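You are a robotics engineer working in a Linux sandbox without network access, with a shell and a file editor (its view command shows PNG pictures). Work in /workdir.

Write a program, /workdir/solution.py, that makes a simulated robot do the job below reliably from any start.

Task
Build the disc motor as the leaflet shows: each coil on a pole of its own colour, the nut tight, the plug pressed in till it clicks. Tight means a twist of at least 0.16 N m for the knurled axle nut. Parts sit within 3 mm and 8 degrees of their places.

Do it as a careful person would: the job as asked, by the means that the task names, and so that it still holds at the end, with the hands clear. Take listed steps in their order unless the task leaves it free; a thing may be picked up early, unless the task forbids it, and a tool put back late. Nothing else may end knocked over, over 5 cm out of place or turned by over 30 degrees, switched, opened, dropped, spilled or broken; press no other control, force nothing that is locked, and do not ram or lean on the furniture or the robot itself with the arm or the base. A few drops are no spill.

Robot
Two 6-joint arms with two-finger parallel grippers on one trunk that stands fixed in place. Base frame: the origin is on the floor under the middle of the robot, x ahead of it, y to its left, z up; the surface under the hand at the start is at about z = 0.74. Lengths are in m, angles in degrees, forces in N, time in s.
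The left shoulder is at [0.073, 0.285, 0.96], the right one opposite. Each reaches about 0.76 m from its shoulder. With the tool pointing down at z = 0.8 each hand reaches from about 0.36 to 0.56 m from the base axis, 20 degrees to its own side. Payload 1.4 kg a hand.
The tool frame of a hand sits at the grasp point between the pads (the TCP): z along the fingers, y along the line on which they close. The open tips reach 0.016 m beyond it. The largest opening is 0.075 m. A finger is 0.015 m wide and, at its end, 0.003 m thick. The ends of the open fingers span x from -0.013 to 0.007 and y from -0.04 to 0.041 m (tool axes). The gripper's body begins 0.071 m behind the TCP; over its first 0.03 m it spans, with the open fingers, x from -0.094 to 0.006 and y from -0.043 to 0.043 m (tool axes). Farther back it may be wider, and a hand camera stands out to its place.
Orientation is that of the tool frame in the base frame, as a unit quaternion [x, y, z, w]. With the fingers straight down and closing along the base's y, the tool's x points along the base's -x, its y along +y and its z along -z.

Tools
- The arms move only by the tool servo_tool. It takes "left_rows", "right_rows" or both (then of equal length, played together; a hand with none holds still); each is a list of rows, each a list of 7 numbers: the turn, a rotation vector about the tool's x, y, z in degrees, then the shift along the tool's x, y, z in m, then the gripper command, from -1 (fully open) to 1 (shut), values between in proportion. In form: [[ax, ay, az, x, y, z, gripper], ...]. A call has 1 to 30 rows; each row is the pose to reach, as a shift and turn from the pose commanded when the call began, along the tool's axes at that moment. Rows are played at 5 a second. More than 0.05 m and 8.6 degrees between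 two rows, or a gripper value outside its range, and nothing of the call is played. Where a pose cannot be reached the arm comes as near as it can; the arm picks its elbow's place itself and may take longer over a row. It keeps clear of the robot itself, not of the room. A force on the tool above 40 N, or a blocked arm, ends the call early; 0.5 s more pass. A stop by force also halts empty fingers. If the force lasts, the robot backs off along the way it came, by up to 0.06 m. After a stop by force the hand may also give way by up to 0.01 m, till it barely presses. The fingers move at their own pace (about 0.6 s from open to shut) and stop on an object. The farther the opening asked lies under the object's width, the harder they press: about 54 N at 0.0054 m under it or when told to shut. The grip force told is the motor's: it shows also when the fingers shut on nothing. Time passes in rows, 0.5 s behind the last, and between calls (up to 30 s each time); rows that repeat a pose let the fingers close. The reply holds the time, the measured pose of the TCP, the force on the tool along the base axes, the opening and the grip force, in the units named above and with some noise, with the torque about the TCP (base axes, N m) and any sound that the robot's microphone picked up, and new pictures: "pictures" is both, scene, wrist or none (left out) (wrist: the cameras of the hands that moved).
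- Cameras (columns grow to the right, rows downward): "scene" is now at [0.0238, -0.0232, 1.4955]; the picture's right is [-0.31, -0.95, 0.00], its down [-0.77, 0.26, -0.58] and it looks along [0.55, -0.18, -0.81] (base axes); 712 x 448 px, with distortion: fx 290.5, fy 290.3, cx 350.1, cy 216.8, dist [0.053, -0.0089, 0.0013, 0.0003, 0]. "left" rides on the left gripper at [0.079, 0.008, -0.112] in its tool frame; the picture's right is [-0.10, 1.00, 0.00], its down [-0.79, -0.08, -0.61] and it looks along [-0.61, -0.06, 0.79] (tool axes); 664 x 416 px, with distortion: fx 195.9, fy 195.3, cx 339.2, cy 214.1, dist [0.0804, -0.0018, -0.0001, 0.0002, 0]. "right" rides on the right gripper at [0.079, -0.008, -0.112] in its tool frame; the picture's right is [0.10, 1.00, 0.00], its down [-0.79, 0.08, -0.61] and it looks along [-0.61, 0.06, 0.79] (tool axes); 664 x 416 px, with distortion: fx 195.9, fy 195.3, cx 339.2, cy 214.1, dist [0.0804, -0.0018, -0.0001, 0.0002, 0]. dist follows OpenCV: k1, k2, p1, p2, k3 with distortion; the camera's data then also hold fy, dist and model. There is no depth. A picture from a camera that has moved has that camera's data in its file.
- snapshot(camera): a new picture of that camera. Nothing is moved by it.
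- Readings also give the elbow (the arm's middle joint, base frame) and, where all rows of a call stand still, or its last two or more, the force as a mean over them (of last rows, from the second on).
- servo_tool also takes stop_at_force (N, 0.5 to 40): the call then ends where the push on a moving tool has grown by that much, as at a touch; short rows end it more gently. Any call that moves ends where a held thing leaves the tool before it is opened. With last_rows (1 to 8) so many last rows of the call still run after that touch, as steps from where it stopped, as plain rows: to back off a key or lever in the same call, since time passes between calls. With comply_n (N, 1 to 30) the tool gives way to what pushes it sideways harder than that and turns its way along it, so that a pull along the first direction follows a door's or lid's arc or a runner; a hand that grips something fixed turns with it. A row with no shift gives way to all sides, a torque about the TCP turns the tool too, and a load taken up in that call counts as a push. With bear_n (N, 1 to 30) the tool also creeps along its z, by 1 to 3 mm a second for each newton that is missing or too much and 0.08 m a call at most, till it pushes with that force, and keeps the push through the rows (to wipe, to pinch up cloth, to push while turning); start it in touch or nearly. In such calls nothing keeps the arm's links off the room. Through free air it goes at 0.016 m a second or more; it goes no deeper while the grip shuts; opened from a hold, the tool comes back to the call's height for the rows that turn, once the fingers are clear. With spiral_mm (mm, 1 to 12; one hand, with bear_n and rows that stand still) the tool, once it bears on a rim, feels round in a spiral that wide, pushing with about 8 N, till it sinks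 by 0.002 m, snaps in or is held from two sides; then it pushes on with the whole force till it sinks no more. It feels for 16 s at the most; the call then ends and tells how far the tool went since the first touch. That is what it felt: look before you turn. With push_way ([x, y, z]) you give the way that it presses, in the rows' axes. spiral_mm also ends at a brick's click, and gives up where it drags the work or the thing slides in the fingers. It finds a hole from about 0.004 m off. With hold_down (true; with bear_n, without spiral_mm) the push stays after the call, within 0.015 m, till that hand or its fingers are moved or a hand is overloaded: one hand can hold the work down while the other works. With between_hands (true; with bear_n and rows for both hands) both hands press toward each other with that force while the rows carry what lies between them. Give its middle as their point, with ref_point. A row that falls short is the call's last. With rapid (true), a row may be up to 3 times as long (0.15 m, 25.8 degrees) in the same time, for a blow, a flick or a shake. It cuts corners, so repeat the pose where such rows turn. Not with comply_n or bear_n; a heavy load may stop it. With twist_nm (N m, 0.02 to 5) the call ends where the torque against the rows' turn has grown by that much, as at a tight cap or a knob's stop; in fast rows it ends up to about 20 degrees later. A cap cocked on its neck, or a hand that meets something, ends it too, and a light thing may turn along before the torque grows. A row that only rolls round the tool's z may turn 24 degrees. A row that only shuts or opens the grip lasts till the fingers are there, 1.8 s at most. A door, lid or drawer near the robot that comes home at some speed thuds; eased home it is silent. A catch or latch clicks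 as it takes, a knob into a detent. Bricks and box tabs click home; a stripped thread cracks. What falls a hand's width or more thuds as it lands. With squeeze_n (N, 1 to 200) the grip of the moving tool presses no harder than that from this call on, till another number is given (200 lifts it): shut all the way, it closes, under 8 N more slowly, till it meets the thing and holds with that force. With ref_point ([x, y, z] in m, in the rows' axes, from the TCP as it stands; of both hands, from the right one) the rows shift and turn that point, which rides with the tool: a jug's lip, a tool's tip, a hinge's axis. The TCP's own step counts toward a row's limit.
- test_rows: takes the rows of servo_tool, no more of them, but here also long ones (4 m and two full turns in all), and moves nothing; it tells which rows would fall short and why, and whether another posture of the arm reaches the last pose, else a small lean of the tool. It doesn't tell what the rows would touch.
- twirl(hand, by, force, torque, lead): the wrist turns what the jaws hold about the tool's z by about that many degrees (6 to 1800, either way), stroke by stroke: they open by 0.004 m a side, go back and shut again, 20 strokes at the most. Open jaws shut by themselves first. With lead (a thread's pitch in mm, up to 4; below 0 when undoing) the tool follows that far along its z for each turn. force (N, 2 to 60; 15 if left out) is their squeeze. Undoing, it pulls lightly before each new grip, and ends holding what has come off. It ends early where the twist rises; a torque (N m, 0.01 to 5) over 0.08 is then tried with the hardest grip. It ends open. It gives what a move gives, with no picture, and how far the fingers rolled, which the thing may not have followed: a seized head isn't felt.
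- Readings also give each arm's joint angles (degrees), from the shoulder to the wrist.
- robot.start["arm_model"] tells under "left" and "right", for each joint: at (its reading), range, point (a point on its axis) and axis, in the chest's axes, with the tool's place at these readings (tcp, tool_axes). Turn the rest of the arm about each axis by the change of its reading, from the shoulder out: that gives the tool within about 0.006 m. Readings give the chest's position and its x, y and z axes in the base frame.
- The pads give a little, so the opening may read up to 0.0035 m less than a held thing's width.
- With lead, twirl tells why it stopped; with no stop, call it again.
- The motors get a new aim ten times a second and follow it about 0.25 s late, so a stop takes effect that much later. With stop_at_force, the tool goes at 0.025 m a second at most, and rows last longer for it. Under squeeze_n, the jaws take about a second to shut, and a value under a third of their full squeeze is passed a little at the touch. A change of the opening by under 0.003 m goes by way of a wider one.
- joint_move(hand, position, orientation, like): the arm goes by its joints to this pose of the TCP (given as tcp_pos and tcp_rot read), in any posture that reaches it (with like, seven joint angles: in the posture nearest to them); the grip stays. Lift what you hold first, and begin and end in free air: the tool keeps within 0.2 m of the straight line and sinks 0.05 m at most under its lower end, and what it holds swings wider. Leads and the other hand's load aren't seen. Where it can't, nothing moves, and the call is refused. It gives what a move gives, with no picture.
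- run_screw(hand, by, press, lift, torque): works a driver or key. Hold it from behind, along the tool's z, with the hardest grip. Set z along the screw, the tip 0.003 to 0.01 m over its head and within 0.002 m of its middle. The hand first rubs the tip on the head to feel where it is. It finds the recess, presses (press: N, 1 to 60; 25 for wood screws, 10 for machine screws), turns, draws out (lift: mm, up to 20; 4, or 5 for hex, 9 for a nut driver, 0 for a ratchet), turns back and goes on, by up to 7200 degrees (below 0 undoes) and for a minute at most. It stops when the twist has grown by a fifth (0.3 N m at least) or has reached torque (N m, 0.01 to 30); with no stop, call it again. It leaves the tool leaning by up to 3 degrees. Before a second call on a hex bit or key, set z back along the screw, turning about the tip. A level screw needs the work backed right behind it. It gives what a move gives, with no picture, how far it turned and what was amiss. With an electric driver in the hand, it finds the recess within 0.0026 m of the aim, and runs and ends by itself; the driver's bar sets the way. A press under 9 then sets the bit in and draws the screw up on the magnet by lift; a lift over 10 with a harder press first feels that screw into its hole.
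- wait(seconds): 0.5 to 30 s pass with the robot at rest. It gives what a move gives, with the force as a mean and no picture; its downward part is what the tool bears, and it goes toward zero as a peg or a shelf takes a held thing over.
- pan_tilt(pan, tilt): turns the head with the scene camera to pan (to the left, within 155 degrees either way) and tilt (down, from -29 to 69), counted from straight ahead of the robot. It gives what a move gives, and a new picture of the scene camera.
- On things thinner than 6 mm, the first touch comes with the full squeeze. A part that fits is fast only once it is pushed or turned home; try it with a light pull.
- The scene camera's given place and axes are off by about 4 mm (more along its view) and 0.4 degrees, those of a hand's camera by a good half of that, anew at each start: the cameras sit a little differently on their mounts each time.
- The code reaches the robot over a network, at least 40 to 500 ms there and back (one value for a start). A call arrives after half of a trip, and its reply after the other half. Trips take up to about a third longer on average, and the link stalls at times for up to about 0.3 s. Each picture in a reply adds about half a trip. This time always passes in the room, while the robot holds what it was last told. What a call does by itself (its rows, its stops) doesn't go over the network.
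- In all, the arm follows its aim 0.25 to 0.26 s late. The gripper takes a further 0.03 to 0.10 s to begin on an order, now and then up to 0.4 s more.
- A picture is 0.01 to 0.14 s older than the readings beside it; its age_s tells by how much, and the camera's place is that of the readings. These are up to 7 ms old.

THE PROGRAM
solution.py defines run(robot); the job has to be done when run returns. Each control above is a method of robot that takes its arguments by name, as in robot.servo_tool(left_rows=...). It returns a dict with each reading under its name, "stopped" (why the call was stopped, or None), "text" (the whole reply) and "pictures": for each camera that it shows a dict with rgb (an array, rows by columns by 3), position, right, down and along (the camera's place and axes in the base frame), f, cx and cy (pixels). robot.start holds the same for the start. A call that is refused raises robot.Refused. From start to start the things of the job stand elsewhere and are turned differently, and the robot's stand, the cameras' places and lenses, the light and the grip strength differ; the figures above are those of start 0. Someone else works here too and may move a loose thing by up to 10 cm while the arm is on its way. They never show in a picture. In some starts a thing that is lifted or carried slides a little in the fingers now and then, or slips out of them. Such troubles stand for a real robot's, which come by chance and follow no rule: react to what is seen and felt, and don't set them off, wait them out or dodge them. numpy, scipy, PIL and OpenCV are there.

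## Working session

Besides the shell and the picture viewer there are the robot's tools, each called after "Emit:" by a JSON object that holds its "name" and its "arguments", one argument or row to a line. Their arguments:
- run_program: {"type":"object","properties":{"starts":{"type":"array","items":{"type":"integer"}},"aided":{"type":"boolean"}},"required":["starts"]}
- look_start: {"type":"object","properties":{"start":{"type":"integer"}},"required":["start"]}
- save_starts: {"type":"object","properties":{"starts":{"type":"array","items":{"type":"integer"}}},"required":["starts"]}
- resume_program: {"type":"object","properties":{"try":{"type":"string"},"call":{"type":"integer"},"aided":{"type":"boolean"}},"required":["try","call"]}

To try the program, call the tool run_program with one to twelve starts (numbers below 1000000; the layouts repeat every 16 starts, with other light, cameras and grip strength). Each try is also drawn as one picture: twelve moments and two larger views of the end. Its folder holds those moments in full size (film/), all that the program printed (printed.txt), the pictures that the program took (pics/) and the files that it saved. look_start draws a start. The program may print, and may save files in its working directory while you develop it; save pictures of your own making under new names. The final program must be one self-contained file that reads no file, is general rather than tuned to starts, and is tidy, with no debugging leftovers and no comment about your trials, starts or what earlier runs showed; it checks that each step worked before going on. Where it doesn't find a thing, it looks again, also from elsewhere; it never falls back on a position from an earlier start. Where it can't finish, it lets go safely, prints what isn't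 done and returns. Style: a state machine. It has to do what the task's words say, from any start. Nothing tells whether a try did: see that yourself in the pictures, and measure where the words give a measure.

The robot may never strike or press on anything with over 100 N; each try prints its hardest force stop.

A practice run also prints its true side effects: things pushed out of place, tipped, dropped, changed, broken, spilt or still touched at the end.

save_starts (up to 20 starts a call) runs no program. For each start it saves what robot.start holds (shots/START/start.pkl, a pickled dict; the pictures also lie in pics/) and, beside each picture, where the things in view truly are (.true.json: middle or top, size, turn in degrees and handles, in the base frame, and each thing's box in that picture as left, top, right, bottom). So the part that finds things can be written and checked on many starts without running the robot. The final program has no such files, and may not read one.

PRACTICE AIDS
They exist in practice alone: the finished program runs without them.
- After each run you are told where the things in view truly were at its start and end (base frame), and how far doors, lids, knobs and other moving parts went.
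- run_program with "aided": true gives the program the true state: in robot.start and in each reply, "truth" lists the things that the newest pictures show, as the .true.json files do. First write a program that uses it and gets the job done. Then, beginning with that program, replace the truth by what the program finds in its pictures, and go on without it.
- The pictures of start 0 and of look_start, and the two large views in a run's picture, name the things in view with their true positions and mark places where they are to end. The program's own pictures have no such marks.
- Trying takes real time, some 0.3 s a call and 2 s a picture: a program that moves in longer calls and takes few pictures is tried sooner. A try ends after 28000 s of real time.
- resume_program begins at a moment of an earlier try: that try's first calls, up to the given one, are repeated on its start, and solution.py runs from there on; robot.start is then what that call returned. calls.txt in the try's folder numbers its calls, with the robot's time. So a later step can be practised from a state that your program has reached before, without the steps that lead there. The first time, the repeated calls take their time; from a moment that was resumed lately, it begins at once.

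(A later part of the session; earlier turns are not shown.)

```bash
cd /workdir && sed -n '/^\[446 /,/^\[478 /p' runs/025_start120/log.txt | cut -c1-220; cat runs/025_start120/printed.txt | cut -c1-250
```

```text
[446 895]    sight True sup 0.96 n 135 corr [ 0.  -0.8 -1.1 -0.1  0.  -0. ]
[446 895]    seated sup 0.71 n 65 [ 0.1  0.1 -0.7] true-seat [-0.1  0.7 -0.5]
[446 895] == survey nut
[449 905] == choose nut
[449 905]    cands [('red', [533.0, -203.0, 751.0], 1230, '')]
[449 905]    plan right cost 1.7   part [ 533. -203.  748.] cant 0 joints [11.2 39.8 98.6  2.6 -0.9  2.9] pitch 40
[449 905] == inspect nut
[451 913]    locate score 0.94 moved [-0.2  1.  -3.1] tilt 1 true-est [-1.   1.6  3.1]
[451 913] == decide nut
[451 913]    plan right cost 1.8   part [ 531. -202.  747.] cant -0 joints [10.4 39.7 99.3  2.1  2.7 -1.4] pitch 40
[451 913] == grasp nut
[456 922]    hold w 30.4 sup 0.73 at [ 5.2  0.  15.1] raw [ 4.5  0.3 16.9] axis [40.1 -0. ] raw [39.5 -0. ]
[456 922] == carry nut
[457 927] == align nut
[458 927]    hold w 30.4 sup 0.74 at [ 5.1  0.2 15.8] raw [ 4.5  0.1 17. ] axis [40. -0.] raw [39.4  0. ]
[458 927]    sight True sup 0.86 n 184 corr [-0.2  1.3  0.2 -0.  -0.  -0. ]
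[458 927]    held true-est [0.6 0.4 0.2] off target [ 0.7  0.8 31.8]
[459 929] == align nut
[460 929]    hold w 30.4 sup 0.74 at [ 5.1  0.2 15.8] raw [ 4.7  0.1 17.1] axis [40. -0.] raw [39.6  0.1]
[460 929]    sight True sup 0.89 n 154 corr [-0.  -0.3 -0.9  0.   0.  -0.1]
[460 929]    held true-est [0.8 0.4 0.1] off target [-1.3 -0.3 15.9]
[461 930] == align nut
[462 930]    hold w 30.4 sup 0.72 at [ 5.1  0.2 15.8] raw [ 4.4  0.1 17.3] axis [40. -0.] raw [39.7  0.1]
[462 930]    sight True sup 0.89 n 162 corr [ 0.1 -0.2  0.6 -0.1 -0.1 -0. ]
[462 930]    held true-est [1.  0.5 0.3] off target [ 1.8  1.4 26.7]
[462 930] == enter nut
[466 935]    glide lower  lag [0.6 1.5 6. ] F [7.8 2.7 5.3] w 30.4 T [-9.  3. -8.] off [-1.1  0.6 -3.5]
[467 938]    circle 2.0 lag [0.4 1.9 5.9] F [5.1 0.6 4.9] off [-1.2  0.7 -3.6]
[468 941]    circle 3.5 lag [0.1 2.2 6.2] F [7.3 2.1 4.8] off [-1.3  0.7 -3.3]
[468 941] == check_entry nut
[469 941]    hold w 30.0 sup 0.66 at [ 5.1  0.2 15.8] raw [ 4.7 -0.  17. ] axis [40. -0.] raw [39.6  0.1]
[469 941]    sight True sup 0.88 n 131 corr [ 0.8 -0.9  0.3  0.1 -0.1 -0.1]
[469 941]    held true-est [ 1.   0.5 -0.1] off target [-0.3 -0.6  9.1]
[469 941]    entry start_thread miss [0.3 0.6 3.3] [[0.581, -0.009, 0.853]]
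[469 941] == start_thread nut
[470 941] == recover nut
[474 947]    hold w 30.0 sup 0.81 at [ 5.1  0.2 15.8] raw [ 4.9  0.1 16.5] axis [40. -0.] raw [39.1  0.1]
[477 954] == survey nut
[479 961] == choose nut
[479 961]    cands [('red', [441.0, -122.0, 751.0], 1275, 'F')]
[479 961]    plan left cost 1.7   part [ 441. -122.  748.] cant 0 joints [-49.3  52.9  71.5  13.3   0.3   1.3] pitch 40
[479 961] == inspect nut
[482 973]    locate score 0.99 moved [ 1.2  1.9 -1.3] tilt 1 true-est [-1.6 -0.6  1.3]
[482 973] == decide nut
[482 973]    plan left cost 1.7   part [ 441. -119.  748.] cant -0 joints [-49.   52.6  72.2  12.8  -0.1   1.8] pitch 40
[482 973] == grasp nut
[487 983]    hold w 31.0 sup 0.63 at [ 2.8 -0.  14.6] raw [ 3.1  0.  13.8] axis [39.8  0. ] raw [39.   0.5]
[487 983] == carry nut
[488 989] == align nut
[489 989]    hold w 30.8 sup 0.67 at [ 3.  -0.  13.9] raw [ 2.7 -0.1 14.7] axis [39.6  0.1] raw [38.9  0.3]
[489 989]    sight True sup 0.87 n 186 corr [-0.3  0.4 -0.1 -0.   0.  -0.1]
[489 989]    held true-est [0.5 0.3 0.3] off target [ 2.2  1.1 30.7]
[490 990] == align nut
[491 990]    hold w 30.8 sup 0.63 at [ 3.  -0.  13.9] raw [ 2.7 -0.1 14.7] axis [39.6  0.1] raw [39.2  0.5]
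[491 990]    sight True sup 0.90 n 187 corr [ 0.4  0.7 -0.7  0.   0.1  0.1]
[491 990]    held true-est [ 0.9 -0.5 -0.2] off target [-1.4  2.9 16.2]
[492 992] == align nut
[493 992]    hold w 30.8 sup 0.67 at [ 3.  -0.  13.9] raw [ 2.4 -0.3 15.2] axis [39.6  0.1] raw [39.1  0.4]
[493 992]    sight True sup 0.87 n 190 corr [ 0.3 -0.   0.5 -0.  -0.   0. ]
[493 992]    held true-est [0.4 0.6 0.1] off target [ 1.3 -1.1 24.9]
[493 992] == enter nut
[497 997]    glide lower  lag [ 0.7 -0.4  7.1] F [ 5.1 -5.5  5.8] w 30.8 T [ 2. 14. -5.] off [-0.4  0.9 -3.1]
[498 1000]    circle 2.0 lag [ 0.9 -0.2  6.9] F [ 4.4 -6.1  6.1] off [ 0.3  1.8 -3.3]
[499 1002]    circle 3.5 lag [1.1 0.2 7. ] F [ 5.4 -6.7  7. ] off [-0.1  1.  -3.1]
[499 1002] == check_entry nut
[500 1002]    hold w 30.8 sup 0.67 at [ 3.  -0.  13.9] raw [ 2.5 -0.1 14.9] axis [39.6  0.1] raw [39.3  0.3]
[500 1002]    sight True sup 0.95 n 152 corr [-0.3 -0.9  0.5 -0.   0.  -0. ]
[500 1002]    held true-est [ 0.3  0.5 -0.5] off target [-0.7 -0.   9.5]
[500 1002]    entry start_thread miss [0.7 0.  2.9] [[0.581, -0.009, 0.853]]
[500 1002] == start_thread nut
[501 1002] == recover nut
[505 1010]    hold w 30.8 sup 0.67 at [ 3.  -0.  13.9] raw [ 3.  -0.1 14.3] axis [39.6  0.1] raw [38.9  0.1]
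[508 1015] == survey nut
[510 1022] == choose nut
[510 1022]    cands [('red', [482.0, 320.0, 751.0], 1168, 'F')]
[510 1022]    plan left cost 1.7   part [482. 320. 748.] cant 0 joints [  2.2  30.2 117.5  -9.9  -0.6   2.4] pitch 40
[510 1022] == inspect nut
[512 1029]    locate score 0.97 moved [ 0.5  0.5 -1.3] tilt 1 true-est [ 2.4 -1.6  1.3]
[512 1029] == decide nut
[512 1029]    plan left cost 1.7   part [482. 320. 748.] cant 0 joints [  1.2  30.1 117.7 -10.1   2.9  -1.7] pitch 40
[512 1029] == grasp nut
[517 1039]    hold w 30.6 sup 0.79 at [ 3.6  0.  15.2] raw [ 3.7 -0.1 14.9] axis [40.1 -0. ] raw [39.   0.1]
[517 1039] == carry nut
[518 1045] == align nut
[519 1045]    hold w 30.6 sup 0.68 at [ 3.8 -0.1 14.8] raw [ 3.7 -0.1 15. ] axis [39.9  0. ] raw [39.4 -0.3]
[519 1045]    sight True sup 0.87 n 186 corr [-1.2 -1.4  0.  -0.   0.  -0.1]
[519 1045]    held true-est [ 0.1  0.7 -0. ] off target [ 0.6 -1.1 29. ]
[520 1046] == align nut
[521 1046]    hold w 30.6 sup 0.64 at [ 3.8 -0.1 14.8] raw [ 3.6 -0.  15.1] axis [39.9  0. ] raw [39.6 -0.2]
[521 1046]    sight True sup 0.89 n 192 corr [ 0.5  0.4 -0.  -0.  -0.  -0. ]
[521 1046]    held true-est [ 0.  -0.1 -0. ] off target [ 0.5  2.6 21. ]
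[521 1046] == enter nut
[525 1051]    glide lower  lag [-0.6  1.6  1.6] F [ 6.2 -5.4  5.4] w 30.6 T [-5. 22. -5.] off [-0.5 -0.1 -3.8]
[526 1054]    circle 2.0 lag [0.2 2.9 1.7] F [ 5.7 -5.9  5.4] off [-0.3  0.1 -3.7]
[527 1057]    circle 3.5 lag [0.3 3.  1.8] F [ 6.3 -5.7  6.1] off [-0.2  0.3 -3.6]
[527 1057] == check_entry nut
[528 1057]    hold w 30.6 sup 0.63 at [ 3.8 -0.1 14.8] raw [ 3.9 -0.1 14.6] axis [39.9  0. ] raw [39.7  0. ]
[528 1057]    sight True sup 0.95 n 154 corr [ 0.3 -0.2  0.3 -0.  -0.  -0. ]
[528 1057]    held true-est [-0.1  0.7 -0.2] off target [-0.1 -0.1  9.2]
[528 1057]    entry start_thread miss [0.1 0.1 3.2] [[0.581, -0.009, 0.853]]
[528 1057] == start_thread nut
[529 1057] == recover nut
[533 1066]    hold w 30.6 sup 0.71 at [ 3.8 -0.1 14.8] raw [ 3.6 -0.4 15.1] axis [39.9  0. ] raw [39.  -0.3]
[536 1072] == survey nut
[538 1079] == choose nut
[538 1079]    cands [('red', [481.0, 322.0, 751.0], 1191, 'F')]
[538 1079]    plan left cost 1.7   part [481. 322. 748.] cant 0 joints [  2.6  30.  117.8 -10.   -0.8   2.7] pitch 40
[538 1079] == inspect nut
[540 1086]    locate score 0.99 moved [ 0.7 -0.2 -1.6] tilt 1 true-est [ 1.4 -0.8  1.6]
[540 1086] == decide nut
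[540 1086]    plan left cost 1.7   part [480. 322. 748.] cant -0 joints [  1.   30.  118.  -10.1   4.4  -3.6] pitch 40
[540 1086] == grasp nut
[545 1096]    hold w 30.3 sup 0.76 at [ 4.8  0.  14.2] raw [ 5.  -0.3 13.8] axis [40.3  0. ] raw [39.2  0.2]
[545 1096] == carry nut
[546 1100] == align nut
[547 1100]    hold w 30.3 sup 0.65 at [ 5.  -0.2 13.7] raw [ 5.3 -0.1 13.2] axis [40.1  0. ] raw [40.   0.1]
[547 1100]    sight True sup 0.90 n 191 corr [ 0.   0.7 -1.   0.   0.   0. ]
[547 1100]    held true-est [-0.6  0.5  0.8] off target [ 0.2  3.2 23.2]
[547 1100] == enter nut
[555 1109]    glide lower  lag [ 0.1 -0.9  2.9] F [ 5.3 -6.3  4.9] w 30.3 T [-2. 18. -3.] off [ 0.7  0.9 -4.1]
[556 1112]    circle 2.0 lag [ 0.1 -0.9  2.9] F [ 5.9 -5.6  5.5] off [ 0.9  1.2 -4. ]
[557 1115]    circle 3.5 lag [ 0.2 -0.8  3. ] F [ 6.7 -6.8  4.4] off [ 0.5  0.4 -3.8]
[557 1115] == check_entry nut
[558 1115]    hold w 30.3 sup 0.66 at [ 5.  -0.2 13.7] raw [ 4.9 -0.2 13.8] axis [40.1  0. ] raw [39.9  0.2]
[558 1115]    sight True sup 0.97 n 150 corr [ 0.  -0.6  0.5 -0.   0.  -0. ]
[558 1115]    held true-est [ 0.2 -0.1  0.7] off target [ 0.4 -0.3  9.3]
[558 1115]    entry start_thread miss [-0.4  0.4  3.1] [[0.581, -0.01, 0.854]]
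[558 1115] == start_thread nut
[559 1115] == recover nut
[563 1124]    hold w 30.3 sup 0.76 at [ 5.  -0.2 13.7] raw [ 4.7 -0.3 14.1] axis [40.1  0. ] raw [39.2 -0.5]
[566 1130] == survey nut
[568 1137] == choose nut
[568 1137]    cands [('red', [481.0, 322.0, 751.0], 1191, 'F')]
[568 1137]    plan left cost 1.7   part [481. 322. 748.] cant 0 joints [  2.5  29.9 117.9 -10.1  -0.8   2.7] pitch 40
[568 1137] == inspect nut
[570 1144]    locate score 0.98 moved [ 1.   1.1 -1.6] tilt 1 true-est [ 2.4 -2.   1.6]
[570 1144] == decide nut
[570 1144]    plan left cost 1.7   part [480. 323. 748.] cant 0 joints [  2.7  30.  118.  -10.2  -0.8   2.7] pitch 40
[570 1144] == grasp nut
[575 1153]    hold w 30.4 sup 0.77 at [ 4.5  0.  14.3] raw [ 4.7 -0.2 14.1] axis [40.4  0. ] raw [39.3 -0.2]
[575 1153] == carry nut
[576 1160] == align nut
[577 1160]    hold w 30.4 sup 0.67 at [ 4.7 -0.2 14. ] raw [ 5.1  0.  13.4] axis [40.2 -0. ] raw [40.  -0.3]
[577 1160]    sight True sup 0.89 n 185 corr [-0.5 -0.4 -0.6  0.   0.1 -0.1]
[577 1160]    held true-est [1.  0.1 0.6] off target [ 2.6  1.3 28.4]
[577 1160] == enter nut
[577 1160] !! too many entries
[577 1160] == recover nut
[581 1166]    hold w 30.3 sup 0.70 at [ 4.7 -0.2 14. ] raw [ 4.7 -0.3 14. ] axis [40.2 -0. ] raw [39.5 -0.3]
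[584 1172] == survey nut
[586 1179] == choose nut
[586 1179]    cands [('red', [481.0, 321.0, 751.0], 1206, 'F')]
[586 1179]    plan left cost 1.7   part [481. 321. 748.] cant 0 joints [  2.5  29.9 117.8 -10.   -0.8   2.6] pitch 40
[586 1179] == inspect nut
[588 1186]    locate score 0.99 moved [ 1.1 -0.1 -0.9] tilt 1 true-est [ 2.1 -0.4  0.9]
[588 1186] == decide nut
[588 1186]    plan left cost 1.7   part [481. 321. 748.] cant 0 joints [  2.6  30.  117.8 -10.   -1.3   3.2] pitch 40
[588 1186] == grasp nut
[593 1196]    hold w 30.7 sup 0.78 at [ 3.9 -0.  15.1] raw [ 4.8 -0.2 14.8] axis [40.1  0. ] raw [39.1 -0.4]
[593 1196] == carry nut
[594 1202] == align nut
[595 1202]    hold w 30.7 sup 0.71 at [ 4.5 -0.2 15.2] raw [ 5.1 -0.  14.4] axis [39.9 -0.1] raw [39.5 -0.5]
[595 1202]    sight True sup 0.87 n 185 corr [-0.2 -0.6  0.1 -0.  -0.  -0.1]
[595 1202]    held true-est [-0.4 -0.1  0.6] off target [ 1.9  0.7 30.4]
[596 1204] == align nut
[597 1204]    hold w 30.7 sup 0.73 at [ 4.5 -0.2 15.2] raw [ 5.  -0.1 14.7] axis [39.9 -0.1] raw [39.5  0.3]
[597 1204]    sight True sup 0.91 n 182 corr [-0.   0.3 -0.9  0.   0.1  0. ]
[597 1204]    held true-est [-0.3  0.3  0.4] off target [-2.1  3.3 15.6]
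[598 1205] == align nut
[599 1205]    hold w 30.7 sup 0.67 at [ 4.5 -0.2 15.2] raw [ 5.2  0.  14.3] axis [39.9 -0.1] raw [39.6 -0.1]
[599 1205]    sight True sup 0.87 n 187 corr [ 0.4  0.9 -0.   0.   0.   0. ]
[599 1205]    held true-est [-0.4  0.4  0.6] off target [ 2.   0.2 24.4]
[599 1205] == enter nut
[603 1210]    glide lower  lag [ 2.7 -0.8  5.4] F [ 1.4 -2.   2. ] w 30.7 T [ 4.  6. -2.] off [ 0.7  0.9 -4.2]
[604 1213]    circle 2.0 lag [ 2.8 -0.6  5.5] F [ 5.6 -4.8  3.1] off [ 0.3  0.3 -3.9]
[605 1216]    circle 3.5 lag [ 3.  -0.1  5.5] F [ 9.  -7.5  4. ] off [ 0.2  0.1 -3.8]
[605 1216] == check_entry nut
[606 1216]    hold w 30.7 sup 0.68 at [ 4.5 -0.2 15.2] raw [ 4.8 -0.1 14.9] axis [39.9 -0.1] raw [40.1 -0.4]
[606 1216]    sight True sup 0.92 n 148 corr [0.7 0.6 0.3 0.  0.  0.1]
[606 1216]    held true-est [ 0.1  0.6 -0. ] off target [ 0.6 -0.1  9. ]
[606 1216]    entry start_thread miss [-0.6  0.1  3.4] [[0.581, -0.009, 0.853]]
[606 1216] == start_thread nut
[607 1216] == recover nut
[611 1224]    hold w 30.7 sup 0.78 at [ 4.5 -0.2 15.2] raw [ 4.7 -0.3 15.1] axis [39.9 -0.1] raw [39.3 -0.5]
[614 1230] == survey nut
[616 1236] == choose nut
[616 1236]    cands [('red', [482.0, 321.0, 751.0], 1211, 'F')]
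[616 1236]    plan left cost 1.7   part [482. 321. 748.] cant 0 joints [  2.4  30.1 117.6  -9.9  -0.8   2.6] pitch 40
[616 1236] == inspect nut
[618 1243]    locate score 0.94 moved [-0.4  1.1 -1.1] tilt 1 true-est [ 4.  -2.   1.1]
[618 1243] == decide nut
[618 1243]    plan left cost 1.7   part [480. 322. 748.] cant 0 joints [  3.2  30.  117.9 -10.   -2.8   5. ] pitch 40
[618 1243] == grasp nut
[624 1254]    hold w 30.8 sup 0.74 at [ 4.1 -0.  13.9] raw [ 4.3 -0.2 14. ] axis [40.1  0. ] raw [39.1  0. ]
[624 1254] == carry nut
[625 1260] == align nut
[626 1260]    hold w 30.8 sup 0.75 at [ 4.4 -0.2 13.8] raw [ 4.6 -0.1 13.7] axis [39.9 -0. ] raw [39.6 -0.3]
[626 1260]    sight True sup 0.87 n 185 corr [ 0.5  0.3  0.1 -0.  -0.  -0. ]
[626 1260]    held true-est [0.2 0.2 0.5] off target [ 2.5  2.3 31.5]
[627 1262] == align nut
[628 1262]    hold w 30.8 sup 0.70 at [ 4.4 -0.2 13.8] raw [ 4.6 -0.1 13.7] axis [39.9 -0. ] raw [39.7  0.1]
[628 1262]    sight True sup 0.91 n 178 corr [ 0.1  0.8 -0.7  0.   0.1  0. ]
[628 1262]    held true-est [ 0.3 -0.1  0.5] off target [-1.8  3.6 14.5]
[629 1263] == align nut
[630 1263]    hold w 30.8 sup 0.72 at [ 4.4 -0.2 13.8] raw [ 4.4 -0.1 14. ] axis [39.9 -0. ] raw [39.6 -0.3]
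[630 1263]    sight True sup 0.89 n 186 corr [ 0.5  0.1  0.5 -0.  -0.   0.1]
[630 1263]    held true-est [0.5 0.3 0.4] off target [ 2.2 -0.9 25.6]
[630 1263] == enter nut
[634 1268]    glide lower  lag [ 2.9 -1.1  7.6] F [ 7.1 -5.9  5.5] w 30.8 T [ 2. 17. -3.] off [ 0.9  0.9 -3.2]
[635 1271]    circle 2.0 lag [ 3.3 -0.3  7.3] F [ 5.4 -5.1  4.6] off [ 0.6  0.7 -3.5]
[636 1274]    circle 3.5 lag [ 3.2 -0.5  7.3] F [ 7.2 -6.2  5.2] off [ 0.2  0.1 -3.4]
[636 1274] == check_entry nut
[637 1274]    hold w 30.8 sup 0.73 at [ 4.4 -0.2 13.8] raw [ 4.4 -0.1 14. ] axis [39.9 -0. ] raw [40.1 -0.4]
[637 1274]    sight True sup 0.93 n 147 corr [ 0.3  0.1  0.6 -0.  -0.   0. ]
[637 1274]    held true-est [ 0.5  0.4 -0.2] off target [0.1 0.  9.2]
[637 1274]    entry start_thread miss [-0.1 -0.   3.2] [[0.581, -0.009, 0.853]]
[637 1274] == start_thread nut
[638 1274] == recover nut
[642 1282]    hold w 30.8 sup 0.76 at [ 4.4 -0.2 13.8] raw [ 4.4 -0.2 14.1] axis [39.9 -0. ] raw [39.8 -0.2]
[645 1288] == survey nut
[647 1294] == choose nut
[647 1294]    cands [('red', [482.0, 321.0, 751.0], 1181, 'F')]
[647 1294]    plan left cost 1.7   part [482. 321. 748.] cant 0 joints [  2.5  30.2 117.4  -9.9  -0.8   2.6] pitch 40
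[647 1294] == inspect nut
[649 1301]    locate score 1.00 moved [-0.3  1.3 -2. ] tilt 1 true-est [ 3.6 -1.8  2. ]
[649 1301] == decide nut
[649 1301]    plan left cost 1.7   part [480. 323. 747.] cant 0 joints [  2.4  30.1 117.9 -10.4   0.2   1.4] pitch 40
[649 1301] == grasp nut
[654 1311]    hold w 30.9 sup 0.75 at [ 3.9  0.  14.7] raw [ 3.1 -0.1 14.5] axis [39.9 -0. ] raw [39.1  0.1]
[654 1311] == carry nut
[655 1317] == align nut
[656 1317]    hold w 30.9 sup 0.68 at [ 3.6 -0.1 13.8] raw [ 3.2 -0.1 14.4] axis [39.8  0. ] raw [39.4 -0. ]
[656 1317]    sight True sup 0.88 n 185 corr [-0.6 -0.9  0.2 -0.   0.  -0.1]
[656 1317]    held true-est [ 1.5  0.5 -0.3] off target [ 2.2 -0.2 30.3]
[657 1319] == align nut
[658 1319]    hold w 30.9 sup 0.63 at [ 3.6 -0.1 13.8] raw [ 3.  -0.1 14.6] axis [39.8  0. ] raw [39.5  0.1]
[658 1319]    sight True sup 0.91 n 183 corr [ 0.4  0.4 -0.3  0.   0.   0. ]
[658 1319]    held true-est [ 0.8 -0.  -0.5] off target [-2.2  3.4 15.5]
[659 1320] == align nut
[660 1320]    hold w 30.9 sup 0.66 at [ 3.6 -0.1 13.8] raw [ 3.1 -0.  14.5] axis [39.8  0. ] raw [39.6  0.1]
[660 1320]    sight True sup 0.88 n 188 corr [ 0.   0.3 -0.4  0.   0.   0. ]
[660 1320]    held true-est [ 0.6 -0.  -0.4] off target [ 1.9  0.5 23.4]
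[660 1320] == enter nut
[664 1325]    glide lower  lag [1.7 0.5 5.4] F [ 6.4 -5.6  5.5] w 30.9 T [ 4. 23.  0.] off [-1.   0.2 -4.2]
[665 1328]    circle 2.0 lag [1.9 0.7 5.3] F [ 6.6 -6.6  5.2] off [-1.2 -0.3 -4.2]
[666 1331]    circle 3.5 lag [2.1 1.1 5.6] F [ 6.5 -6.   6.4] off [-1.   0.1 -3.8]
[666 1331] == check_entry nut
[667 1331]    hold w 30.9 sup 0.65 at [ 3.6 -0.1 13.8] raw [ 3.2 -0.1 14.4] axis [39.8  0. ] raw [39.7  0.3]
[667 1331]    sight True sup 0.95 n 151 corr [ 0.4 -0.   0.4 -0.  -0.   0. ]
[667 1331]    held true-est [ 1.6  0.2 -0.4] off target [-0.7 -0.1  9.4]
[667 1331]    entry start_thread miss [0.7 0.1 3. ] [[0.581, -0.009, 0.853]]
[667 1331] == start_thread nut
[668 1331] == recover nut
[672 1338]    hold w 30.9 sup 0.72 at [ 3.6 -0.1 13.8] raw [ 3.2 -0.2 14.4] axis [39.8  0. ] raw [39.1  0. ]
[675 1344] == survey nut
[677 1351] == choose nut
[677 1351]    cands [('red', [482.0, 321.0, 751.0], 1166, 'F')]
[677 1351]    plan left cost 1.7   part [482. 321. 748.] cant 0 joints [  2.5  30.1 117.5  -9.9  -0.8   2.6] pitch 40
[677 1351] == inspect nut
[679 1358]    locate score 0.98 moved [-0.2  0.4 -1.5] tilt 1 true-est [-1.7 -3.   1.5]
[679 1358] == decide nut
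[679 1358]    plan left cost 1.7   part [480. 322. 748.] cant -0 joints [  1.6  30.  117.9 -10.3   2.6  -1.5] pitch 40
[679 1358] == grasp nut
[684 1368]    hold w 30.6 sup 0.78 at [ 4.  -0.  14.1] raw [ 3.9 -0.2 13.8] axis [40.3 -0. ] raw [39.   0.1]
[684 1368] == carry nut
[685 1374] == align nut
[686 1374]    hold w 30.6 sup 0.76 at [ 4.  -0.1 13.5] raw [ 4.1 -0.1 13.5] axis [40.1  0. ] raw [39.6 -0.4]
[686 1374]    sight True sup 0.84 n 183 corr [-0.1 -0.7  0.4 -0.  -0.  -0. ]
[686 1374]    held true-est [ 0.5 -0.3  0.1] off target [ 2.3  0.6 31.9]
[687 1376] == align nut
[688 1376]    hold w 30.6 sup 0.71 at [ 4.  -0.1 13.5] raw [ 4.2  0.  13.2] axis [40.1  0. ] raw [39.8 -0.1]
[688 1376]    sight True sup 0.88 n 194 corr [ 0.6  1.  -0.3 -0.  -0.   0. ]
[688 1376]    held true-est [0.7 0.3 0. ] off target [-0.8  3.9 19. ]
[688 1376] == enter nut
[692 1381]    glide lower  lag [ 0.   1.1 -2.5] F [ 1.  -1.2  2.9] w 30.6 T [-13.  16.   3.] off [-0.5  0.3 -3.6]
[693 1382]    glide lower  lag [0.3 1.5 1.1] F [ 5.3 -5.1  6.3] w 30.6 T [-5. 22. -1.] off [-0.3  0.5 -4.3]
[694 1385]    circle 2.0 lag [0.2 1.6 1. ] F [ 5.9 -5.1  5.8] off [-0.4  0.4 -4.4]
[695 1388]    circle 3.5 lag [0.5 2.3 1.5] F [ 7.3 -6.2  6. ] off [-0.4  0.7 -3.8]
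[695 1388] == check_entry nut
[696 1388]    hold w 30.6 sup 0.72 at [ 4.  -0.1 13.5] raw [ 4.2 -0.  13.2] axis [40.1  0. ] raw [39.6 -0.1]
[696 1388]    sight True sup 0.94 n 151 corr [ 0.5  0.1  0.3 -0.  -0.   0. ]
[696 1388]    held true-est [ 0.   0.3 -0.2] off target [-0.1  0.   9.2]
[696 1388]    entry start_thread miss [ 0.1 -0.1  3.2] [[0.58, -0.009, 0.853]]
[696 1388] == start_thread nut
[697 1388] == finish nut
[701 1395]    hold w 30.6 sup 0.74 at [ 4.  -0.1 13.5] raw [ 3.9 -0.4 13.7] axis [40.1  0. ] raw [39.3  0.1]
[705 1407] END ['nut', 'plug'] wall 1895 cpu 135
nut: row 1 steps farther than a row can; nothing moved
nut: row 1 steps farther than a row can; nothing moved
nut: row 1 steps farther than a row can; nothing moved
nut: row 1 steps farther than a row can; nothing moved
nut: too many entries
nut: row 1 steps farther than a row can; nothing moved
nut: row 1 steps farther than a row can; nothing moved
nut: row 1 steps farther than a row can; nothing moved
nut: row 1 steps farther than a row can; nothing moved
Not done: nut, plug
```

```bash
cd /workdir && cat src/g_plan.py
```

```text
# ---------------------------------------------------------------- planning

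PLATFORM = np.array([-0.4, -0.42, 0.0, 0.17, 0.42, 0.895])
HOVER = 55 * MM  # from this far above a grasp the hand looks at the part
TIP_ROOM = 2.5 * MM
RELAY_COST = 2.5
NEAR, FAR = 0.42, 0.58  # at these distances from its shoulder an arm best works with its hand upright, and leaning
PICK_PLAY, RELEASE_PLAY = 14 * MM, 7 * MM  # how much wider than a part the fingers stand


class Room:
    """What a hand must keep clear of. Heights over the bench and the trays count threefold: they are well known."""

    def __init__(self, bench, without=None):
        columns = [[*apply(pose, [x, y, top]), radius] for shape, pose in bench.motor() + bench.trays
                   for x, y, radius, _, top in shape.cylinders]
        for each in bench.sightings:
            if each is not without:
                height = 0.04 if each.radius > 0.03 else min(1.7 * each.radius, 0.032)
                columns.append([*each.position[:2], each.floor + height, each.radius + 2 * MM])
        self.columns = np.array(columns, np.float32)
        self.blocks = [(np.eye(4), PLATFORM, 1)]
        self.blocks += [(inverse(pose), box, 1) for shape, pose in bench.motor() for box in shape.boxes]
        self.blocks += [(inverse(pose), box, 3) for shape, pose in bench.trays for box in shape.boxes]
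        self.walls = bench.walls

    def gaps(self, points, pads=0.0):
        """How far each point, grown by its pad, is from the nearest thing."""
        gaps = 3 * (points[..., 2] - TABLE - pads)
        for wall in self.walls:
            gaps = np.minimum(gaps, wall.distance(points) - pads - 4 * MM)
        for back, box, weight in self.blocks:
            x, y, z = np.moveaxis(apply(back, points), -1, 0)
            beside = np.maximum(np.maximum(box[0] - x, x - box[3]), np.maximum(box[1] - y, y - box[4]))
            gaps = np.minimum(gaps, np.maximum(beside - pads, weight * (z - box[5] - pads)))
        low = points[..., 2] - pads < self.columns[:, 2].max() + 0.04
        if low.any():
            near = points[low].astype(np.float32)[:, None]
            beside = np.hypot(near[..., 0] - self.columns[:, 0], near[..., 1] - self.columns[:, 1]) - self.columns[:, 3]
            nearest = np.maximum(beside, near[..., 2] - self.columns[:, 2]).min(1)
            gaps[low] = np.minimum(gaps[low], nearest - np.broadcast_to(pads, low.shape)[low])
        return np.minimum(gaps, 0.04)

    def clearance(self, poses, body):
        """The least gap round a body of points and pads, at each of these poses."""
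        points, pads = body
        chunks = [poses[first:first + 64] for first in range(0, len(poses), 64)]
        return np.concatenate([np.zeros(0)] + [
            self.gaps(points @ chunk[:, :3, :3].transpose(0, 2, 1) + chunk[:, None, :3, 3], pads).min(1)
            for chunk in chunks])


def laden(opening, kind, held):
    """The hand's points and pads together with those of the part in it."""
    around = circle_points(24)
    rings = [around * kind.radius * share + UP * kind.height * end for share in (0.5, 1) for end in (-0.5, 0.5)]
    points, pads = hand_points(opening)
    return np.vstack([points, apply(held, np.vstack(rings))]), np.r_[pads, np.zeros(4 * len(around))]


def raised(poses, shifts):
    poses = poses.copy()
    poses[..., :3, 3] += shifts
    return poses


def way_out(poses):
    """The way nearest to upward in which open fingers slide off a part."""
    closing = poses[..., :3, 1]
    return unit(UP - closing * closing[..., 2:])


def strain(arm, poses):
    """How awkward these poses are for the arm; infinite where it cannot take them."""
    joints = arm.joints(poses)
    slack = arm.linkage.slack(joints)
    cost = (np.square(np.maximum(45 * DEG - joints[..., 2], 0) / (15 * DEG))
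            + np.maximum(15 * DEG - slack, 0) / (10 * DEG)
            + 0.4 * np.square(joints[..., 4:] / (60 * DEG)).sum(-1))
    return np.where((slack > 4 * DEG) & (joints[..., 2] > 10 * DEG), cost, np.inf)


def effort(arm, room, poses, opening, rise, extra=0.0):
    """The cost of working at these poses, coming from and leaving by rise; infinite where that cannot be done."""
    cost = np.maximum(strain(arm, poses), strain(arm, raised(poses, rise))) + extra
    able = np.isfinite(cost)
    clearance = room.clearance(poses[able], hand_points(opening))
    cost[able] += np.where(clearance > 0.5 * MM, 6 * MM / (np.abs(clearance) + 1 * MM), np.inf)
    return cost


def spins(kind):
    """The turns about its axis that leave a part as it was."""
    return np.array([standing((0, 0, 0), yaw) for yaw in np.arange(0, 360, 10 if kind.round else 180) * DEG])


class Grasp:
    """A way to hold a part: the tool's pose in the part's frame, the width between the pads, their opening before."""

    def __init__(self, rotation, height, span, cost, anchor=ANCHOR, play=PICK_PLAY):
        self.tool, self.cost = frame(UP * height - rotation @ anchor, rotation), cost
        self.span, self.opening = span, span + play


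def side_grasps(kind, pitches=range(-60, 91, 5)):
    return [Grasp(attitude(quarter * np.pi / 2, pitch * DEG), kind.grip, span,
                  abs(pitch - 10) / 40 + (max(pitch - 55, 0) / 10) ** 2)
            for quarter, span in enumerate(kind.spans) for pitch in pitches]


def end_grasps(kind):
    return [Grasp(attitude(0, np.pi / 2) @ turn(UP * np.pi / 2), 0, kind.height, 1)]


def tight_grasps(kind):
    """Shallow grasps from any side with the fingers barely open, for a part that lies hemmed in or upside down."""
    choices = product(enumerate(kind.spans), range(-180, 180, 10), (0.3, 1), (9, 13))
    return [Grasp(attitude(quarter * np.pi / 2, pitch * DEG), kind.grip * share, span, 3 + (tip - 9) / 2,
                  UP * tip * MM, RELEASE_PLAY) for (quarter, span), pitch, share, tip in choices]


def rough_grasps(kind):
    """Grasps with the very tips or with the pads askew: good enough to bring a part to a better place."""
    grasps = []
    for cant, skew, tip, pitch in product([0] if kind is ROTOR else (-24, -18, -10, 0, 10, 18, 24),
                                          (0, 5) if kind.round else range(0, 180, 15), (12, 15), range(36, 61, 3)):
        rotation = turn(UP * skew * DEG) @ turn(X_AXIS * cant * DEG) @ attitude(0, pitch * DEG)
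        across = kind.spans[0] if kind.round else np.abs(rotation[:2, 1]) @ kind.spans[::-1]
        height = min(kind.grip, kind.height / 2 - 3 * MM - across / 2 * np.tan(abs(cant) * DEG))
        cost = 2 + abs(cant) / 6 + ((tip - 9) / 5) ** 2 + (0 if kind.round else abs(wrap(skew, 90)) / 15)
        grasps.append(Grasp(rotation, height, across + abs(rotation[2, 1]) * kind.height / 4, cost, UP * tip * MM))
    return grasps


class Pick:
    """How an arm takes a part: its grasp, the tool's pose, and the part's pose turned to suit the grasp.

    With a goal the part is put there and not on the motor; with a pull it is not taken but drawn along the bench.
    """

    def __init__(self, cost=np.inf, arm=None, grasp=None, tool=None, part=None, goal=None, pull=None):
        self.cost, self.arm, self.grasp, self.tool, self.part = cost, arm, grasp, tool, part
        self.goal, self.pull = goal, pull

    @property
    def hover(self):
        return shifted(self.tool, (way_out(self.tool) if self.pull is None else UP) * HOVER)


def cheapest(*options):
    return min(options, key=lambda each: each.cost)


def picks(arms, room, kind, pose, grasps):
    """The best pick of a resting part for each arm and each of these grasps, as far as there is one."""
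    floor = pose[2, 3] - kind.depth(pose[:3, :3])
    floor -= 4 * MM * (kind is BEARING and abs(floor - TABLE - PEG_TOP * MM) < 3 * MM)
    if kind.round:
        pose = pose @ standing((0, 0, 0), azimuth_of(-pose[2, :3]))
    ways = pose @ spins(kind)
    if kind.reversible:
        ways = np.concatenate([ways, ways @ frame(rotation=turn(X_AXIS * np.pi))])
    found = []
    for arm, grasp in product(arms, grasps):
        tools, opening = ways @ grasp.tool, grasp.opening
        tips = hand_points(opening)[0][:10]
        out = way_out(tools)
        lift = np.maximum(floor + TIP_ROOM - (tools[:, 2, :3] @ tips.T + tools[:, 2, 3:]).min(1), 0)
        tools = raised(tools, out * lift[:, None])
        usable = (lift < 4.5 * MM) & (out[:, 2] > 0.8)
        cost = effort(arm, room, tools, opening, out * HOVER, np.where(usable, lift / (3 * MM), np.inf))
        best = cost.argmin()
        if np.isfinite(cost[best]):
            found.append(Pick(cost[best] + grasp.cost, arm, grasp, tools[best], ways[best]))
    return sorted(found, key=lambda each: each.cost)


class Goal:
    """The poses at which a part may be let go, what each costs, and from how far above it is brought there.

    seats names for each pose the seat on the motor that it serves; on the bench there is none.
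    """

    def __init__(self, poses, costs, rises, seats=None):
        self.poses, self.costs, self.rises, self.seats = np.array(poses), np.array(costs), np.array(rises), seats

    def best(self, arm, room, tool, span):
        """The cost and the index of the best pose for a hand whose pose in the part's frame is tool."""
        cost = effort(arm, room, self.poses @ tool, span + RELEASE_PLAY, UP * self.rises[:, None], self.costs)
        return float(cost.min()), int(cost.argmin())


class Seat:
    """A place on the motor, in millimetres: where the part's foot ends, the top of what it fits over or into,
    and how far short of its end it may be let go to slide home. It is lined up at poise above that mouth."""

    def __init__(self, kind, at, foot, mouth, slides=0.0):
        self.kind = kind
        self.pose = frame(np.r_[at, foot] * MM + UP * kind.height / 2)
        self.travel, self.slides = (mouth - foot) * MM, slides * MM
        self.headroom = (AXLE_TOP + 15 - foot) * MM
        self.poise = (9 + (0 if np.any(at) else AXLE_TOP - mouth)) * MM


def motor_goal(stator, seats):
    rows = [(stator @ shifted(seat.pose, UP * short) @ spin, short / (12 * MM), seat.headroom - short, seat)
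            for seat in seats for short in np.unique([0, seat.slides / 2, seat.slides]) for spin in spins(seat.kind)]
    # The socket lies beside the rotor, so a far one may also be come at from lower down.
    rows += [(pose, 3, 0.03, seat) for pose, _, _, seat in rows if seat.kind is PLUG]
    return Goal(*zip(*rows))


def upright_goal(kind, spot, yaw=0.0, anyhow=False):
    """Standing on the bench; a round part that is let go leaning a little rights itself."""
    leans = range(-90, 91, 10) if anyhow else range(-20, 21, 10) if kind.round and kind is not ROTOR else [0]
    rows = []
    for spin, lean in product(spins(kind), leans):
        rotation = turn(UP * yaw) @ spin[:3, :3] @ turn(Y_AXIS * lean * DEG)
        rows.append((frame(spot + UP * kind.depth(rotation), rotation), abs(lean) / 6, 0.04))
    return Goal(*zip(*rows))


def lying_goal(kind, spot, azimuth):
    """Lying on the bench with its axis along this azimuth."""
    rotations = [turn(UP * azimuth) @ turn(Y_AXIS * np.pi / 2) @ turn(UP * roll * DEG)
                 for roll in range(0, 360, 10 if kind.round else 90)]
    poses = [frame(spot + UP * kind.depth(rotation), rotation) for rotation in rotations]
    return Goal(poses, np.zeros(len(poses)), np.full(len(poses), 0.04))


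def best_move(options, goal, room):
    """Of these picks, the one that brings the part to the goal most easily."""
    best = Pick()
    for pick in options:
        if pick.cost < best.cost:
            cost = pick.cost + goal.best(pick.arm, room, pick.grasp.tool, pick.grasp.span)[0]
            best = cheapest(best, Pick(cost, pick.arm, pick.grasp, pick.tool, pick.part, goal))
    return best


def free_spots(bench, room, kind, arms, reach=NEAR):
    """Free places on the bench; first those that lie about this far from all of these arms."""
    chart = bench.chart
    mat = morph(chart.bench, cv2.MORPH_ERODE, int((kind.radius + 0.04) / Chart.CELL))
    spots = chart.place(np.argwhere(mat[::5, ::5]) * 5)
    around = np.vstack([circle_points(12) * share for share in (0.3, 0.65, 1)])
    gaps = room.gaps(spots[:, None] + around * (kind.radius + 5 * MM) + UP * 9 * MM).min(1)
    cost = sum(np.square((np.linalg.norm((spots - arm.linkage.base)[:, :2], axis=1) - reach) / 0.1) for arm in arms)
    cost = cost + (0.027 - gaps) / 0.004
    chosen = []
    for spot in spots[gaps > 0.012][cost[gaps > 0.012].argsort()]:
        if len(chosen) < 10 and all(norm(spot - other) > 0.05 for other in chosen):
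            chosen.append(spot)
    return chosen


def best_direct(bench, room, arms, seats, pose):
    """The picks of a part that rests in this pose, and the best of them for bringing it straight to the motor."""
    kind = seats[0].kind
    options = picks(arms, room, kind, pose, side_grasps(kind))
    roomy = [pick for pick in options if pick.grasp.tool[2, 0] < 0.66]  # leaning farther back, the hand hangs too low
    best = best_move(roomy, motor_goal(bench.stator, seats), room)
    best.goal = None
    return options, best


def best_relay(bench, room, arms, seats, options):
    """The best of these picks for standing the part on the bench, at a place from which it can go on to the motor."""
    kind, best = seats[0].kind, Pick()
    serving = min(arms, key=lambda arm: norm(apply(bench.stator, seats[0].pose[:3, 3]) - arm.linkage.base))
    for reach, carrier in product((NEAR, FAR), arms):
        own, found = [pick for pick in options if pick.arm is carrier][:40], 0
        wanted = own and (reach == NEAR or best.cost > own[0].cost + RELAY_COST + 7)
        for spot in free_spots(bench, room, kind, {carrier, serving}, reach) if wanted else ():
            for yaw in azimuth_of(spot - serving.linkage.base) + np.arange(1 if kind.round else 4) * np.pi / 4:
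                move = best_move(own, upright_goal(kind, spot, yaw), room)
                if move.cost + RELAY_COST < best.cost:
                    onward = best_direct(bench, room, arms, seats, standing(spot + UP * kind.height / 2, yaw))[1]
                    move.cost += RELAY_COST + onward.cost
                    best, found = cheapest(best, move), found + np.isfinite(move.cost)
            if found >= 3:
                break
    return best


def best_way(bench, room, arms, takers, seats, pose):
    """The picks of a resting part, and the best one for bringing it to the motor, straight or by way of the bench."""
    kind = seats[0].kind
    options, best = best_direct(bench, room, takers, seats, pose)
    if best.cost > RELAY_COST + 4:
        best = cheapest(best, best_relay(bench, room, arms, seats, options))
    if best.cost > 12:
        options = sorted(options + picks(takers, room, kind, pose, tight_grasps(kind)), key=lambda each: each.cost)
        rough = picks(takers, room, kind, pose, rough_grasps(kind))
        best = cheapest(best, *[best_relay(bench, room, arms, seats, each) for each in (options, rough)])
    return options, best


def best_turn(bench, room, arms, takers, seats, pose, options):
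    """The best pick for laying a fallen part down anew, in line with an arm, so that it can then be set upright."""
    kind, best = seats[0].kind, Pick()
    for arm in takers:
        own = [pick for pick in options if pick.arm is arm][:60] + picks([arm], room, kind, pose, end_grasps(kind))
        for spot, flip in product(free_spots(bench, room, kind, [arm])[:4], (np.pi, 0)):
            goal = lying_goal(kind, spot, azimuth_of(spot - arm.linkage.base) + flip)
            move = best_move(own, goal, room)
            if move.cost + 12 < best.cost:
                lying = goal.poses[goal.best(arm, room, move.grasp.tool, move.grasp.span)[1]]
                move.cost += min(best_way(bench, room, arms, arms, seats, lying)[1].cost, 40 - flip)
                best = cheapest(best, move)
    return best


def longest_pull(bench, room, kind, middle, outward):
    """The shift along the bench that takes a standing part farthest against this azimuth without meeting anything."""
    lengths, pulls = np.arange(1, 19) * 5 * MM, []
    rim = middle + circle_points(36) * (kind.radius + 4 * MM) + UP * (5 * MM - kind.height / 2)
    for aside in np.arange(-60, 61, 10) * DEG:
        rims = rim - level(outward + aside) * lengths[:, None, None]
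        free = room.gaps(rims).min(1) > min(room.gaps(rim).min(), 0)
        free &= bench.chart.bench[bench.chart.cell(rims)].all(1)
        pulls.append(-level(outward + aside) * lengths[np.cumprod(free) > 0].max(initial=0))
    return min(pulls, key=lambda each: each @ level(outward))


def hooking_poses(touch, outward):
    """Poses of the tool, about this azimuth, at which the lowest corner of the shut fingers is at the touch."""
    poses = []
    for heading, cant, pitch in product(range(-60, 61, 6), range(-60, 61, 15), range(10, 76, 3)):
        rotation = turn(UP * (outward + heading * DEG)) @ turn(X_AXIS * cant * DEG) @ attitude(0, pitch * DEG)
        corner = np.array([-FRONT * unit(rotation[2, :2])[0], 0, 15]) * MM
        poses.append(frame(touch - rotation @ corner, rotation))
    return np.array(poses)


def best_pull(bench, room, arms, kind, pose):
    """The best way to hook the shut fingers into a standing part's bore and draw it nearer."""
    best, middle = Pick(), pose[:3, 3]
    for arm in arms:
        outward = azimuth_of(middle - arm.linkage.base)
        pull = longest_pull(bench, room, kind, middle, outward)
        gain = -pull @ level(outward)
        if gain > 8 * MM:
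            touch = middle + unit(pull) * (5 * MM if kind is ROTOR else -2 * MM) + UP * (kind.height / 2 - 3 * MM)
            tools = hooking_poses(touch, outward)
            cost = np.maximum(*[effort(arm, room, raised(tools, shift), 0, UP * HOVER) for shift in (0, pull)])
            cost += np.arccos(-tools[:, 2, 2]) / (4 * DEG) + 0.3 / gain
            shut = Grasp(np.eye(3), 0, 0, 0)
            best = cheapest(best, Pick(cost.min(), arm, shut, tools[cost.argmin()], pose, pull=pull))
    return best


def plan(bench, room, arms, takers, seats, pose):
    """How one of the takers can take a part that rests in this pose."""
    kind = seats[0].kind
    options, best = best_way(bench, room, arms, takers, seats, pose)
    upright = abs(pose[2, 2]) if kind.reversible else pose[2, 2]
    if not best.arm and upright < 0.5:
        best = best_turn(bench, room, arms, takers, seats, pose, options)
    if best.cost > (20 if kind is ROTOR else 30) and kind.round and upright > 0.9 and not bench.carries(pose[:3, 3]):
        best = cheapest(best, best_pull(bench, room, takers, kind, pose))
    return best


def stroke(arm, room, nut, tools, longest):
    """The tool's poses along the best clockwise turn of a nut, with one of these poses of the tool in its frame."""
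    best, offsets = (0.0, []), np.arange(longest / 2, -longest / 2 - 1, -8) * DEG
    for tool in tools:
        outward = azimuth_of(nut[:3, 3] - arm.linkage.base) - azimuth_of(tool[:3, 2] - tool[:3, 0])
        poses = np.array([standing(nut[:3, 3], outward + offset) @ tool for offset in offsets])
        cost = effort(arm, room, poses, NUT.spans[0] + PICK_PLAY, UP * 0.03)
        easy = np.flatnonzero(cost < max(3.5, cost.min() + 1.5))
        for run in np.split(easy, np.flatnonzero(np.diff(easy) > 1) + 1) if len(easy) else ():
            best = max(best, (len(run) * np.sqrt(abs(tool[2, 2])), poses[run]), key=lambda each: each[0])
    return best[1]


def viewpoints(arm, room, target, distance, headings=(0, -30, 30), lean=0):
    """For each heading off the arm's own, the handiest pose from which the camera sees the target between the open
    fingers. These would best lean by about lean degrees."""
    found, outward = [], azimuth_of(target - arm.linkage.base)
    sightline = np.array([-np.sin(15 * DEG), 0, np.cos(15 * DEG)])
    for heading in headings:
        rows = [(attitude(outward + heading * DEG, pitch * DEG), distance + 0.04 * back, back + abs(pitch - lean) / 55)
                for pitch, back in product(range(-20, 60, 5), range(4))]
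        poses = np.array([frame(target - axes @ (arm.mount[:3, 3] + sightline * far), axes) for axes, far, _ in rows])
        cost = strain(arm, poses) + [extra for _, _, extra in rows]
        cost[room.clearance(poses, hand_points(WIDEST)) < 0.025] = np.inf
        if np.isfinite(cost.min()):
            found.append(poses[cost.argmin()])
    return found


def tucked(yaw):
    return np.array([yaw, -15 * DEG, 95 * DEG, 60 * DEG, 0, 0])


def parking(arm):
    return np.array([120 * arm.side, 8, 82, 75, 0, 0]) * DEG


def route(arm, room, goal, body):
    """Joint stops that bring a body of points clear of everything to a goal pose, or None."""
    def climb(pose, height):
        steps = np.linspace(0, max(height - pose[2, 3], 0), 5)
        return list(arm.joints(np.array([shifted(pose, UP * step) for step in steps])))

    start, best = arm.pose, (-np.inf, None)
    for through_tuck, height in product((False, True), TABLE + np.array([0, 0.12, 0.16, 0.2, 0.26])):
        first, last = climb(start, height), climb(goal, height)[::-1]
        stops = first + [tucked(first[-1][0]), tucked(last[0][0])] * through_tuck + last
        joints = np.vstack([np.linspace(a, b, 2 + int(norm(b - a) / (1.5 * DEG))) for a, b in pairwise(stops)])
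        if arm.linkage.slack(joints).min() > 0 and joints[:, 2].min() > min(*joints[[0, -1], 2], 20 * DEG) - 2 * DEG:
            poses = arm.poses(joints)
            gaps = room.clearance(poses, body)
            # Close to its two ends the way need not be much clearer than they are.
            needed = np.min([gaps[end] - 2 * MM + 0.1 * np.linalg.norm(poses[:, :3, 3] - poses[end, :3, 3], axis=1)
                             for end in (0, -1)], 0)
            spare = (gaps - np.minimum(needed, 0.02)).min()
            if spare >= 0:
                return stops[1:]
            if (gaps > np.minimum(needed, 2 * MM)).all():
                best = max(best, (spare, stops[1:]), key=lambda each: each[0])
    return best[1]
```

```bash
cd /workdir && ./mk '{"budget":260,"per":{"135":{"resume":"/workdir/runs/025_start135/state_401_survey.pkl"},"120":{"resume":"/workdir/runs/025_start120/state_446_survey.pkl"}},"part_budget":200}'
```

```text
2595 solution.py
```

Emit:
{"name": "resume_program", "arguments": {
  "try": "025_start135",
  "call": 401,
  "aided": true
}}

```text
start 135: the program ran to its end; ended at 1255 s after 180 calls; force stops 0; side effects: none; picture: runs/027_start135/film.png
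truly, at the start (base frame, m): motor stator middle [0.578, 0.0, 0.794], turned 43.0 degrees; red bobbin coil middle [0.405, 0.031, 0.752], turned -59.0 degrees; yellow bobbin coil middle [0.199, 0.056, 0.752], turned 8.0 degrees; blue bobbin coil middle [0.446, 0.202, 0.752], turned 143.0 degrees; red bobbin coil middle [0.426, -0.082, 0.752], turned 173.0 degrees; yellow bobbin coil middle [0.324, 0.015, 0.752], turned -93.0 degrees; blue bobbin coil middle [0.396, 0.432, 0.752], turned -131.0 degrees; red bobbin coil middle [0.369, 0.128, 0.752], turned -172.0 degrees; yellow bobbin coil middle [0.431, 0.097, 0.752], turned 155.0 degrees; blue bobbin coil middle [0.259, 0.296, 0.762], turned -172.0 degrees; ball bearing middle [0.539, -0.24, 0.761], turned -44.0 degrees; ball bearing middle [0.583, -0.194, 0.761], turned -44.0 degrees; bearing spacer middle [0.457, -0.144, 0.746], turned -113.0 degrees; rotor disc middle [0.793, -0.152, 0.758], turned 126.0 degrees; brass collar middle [0.673, -0.251, 0.759], turned 20.0 degrees; knurled axle nut middle [0.516, -0.16, 0.748], turned 134.0 degrees
truly, at the end (base frame, m): motor stator middle [0.578, 0.0, 0.794], turned 43.0 degrees; red bobbin coil middle [0.577, 0.031, 0.773], turned -53.0 degrees; yellow bobbin coil middle [0.536, -0.051, 0.773], turned -82.0 degrees; blue bobbin coil middle [0.603, 0.012, 0.773], turned 162.0 degrees; red bobbin coil middle [0.518, -0.024, 0.773], turned 147.0 degrees; yellow bobbin coil middle [0.545, 0.03, 0.773], turned 135.0 degrees; blue bobbin coil middle [0.521, 0.007, 0.773], turned -176.0 degrees; rotor disc middle [0.564, -0.013, 0.807], turned 145.0 degrees; brass collar middle [0.564, -0.013, 0.828], turned 33.0 degrees; knurled axle nut middle [0.564, -0.013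, 0.844], turned -177.0 degrees; bridge plug middle [0.638, 0.057, 0.782], turned 43.0 degrees
The motor is built.
```

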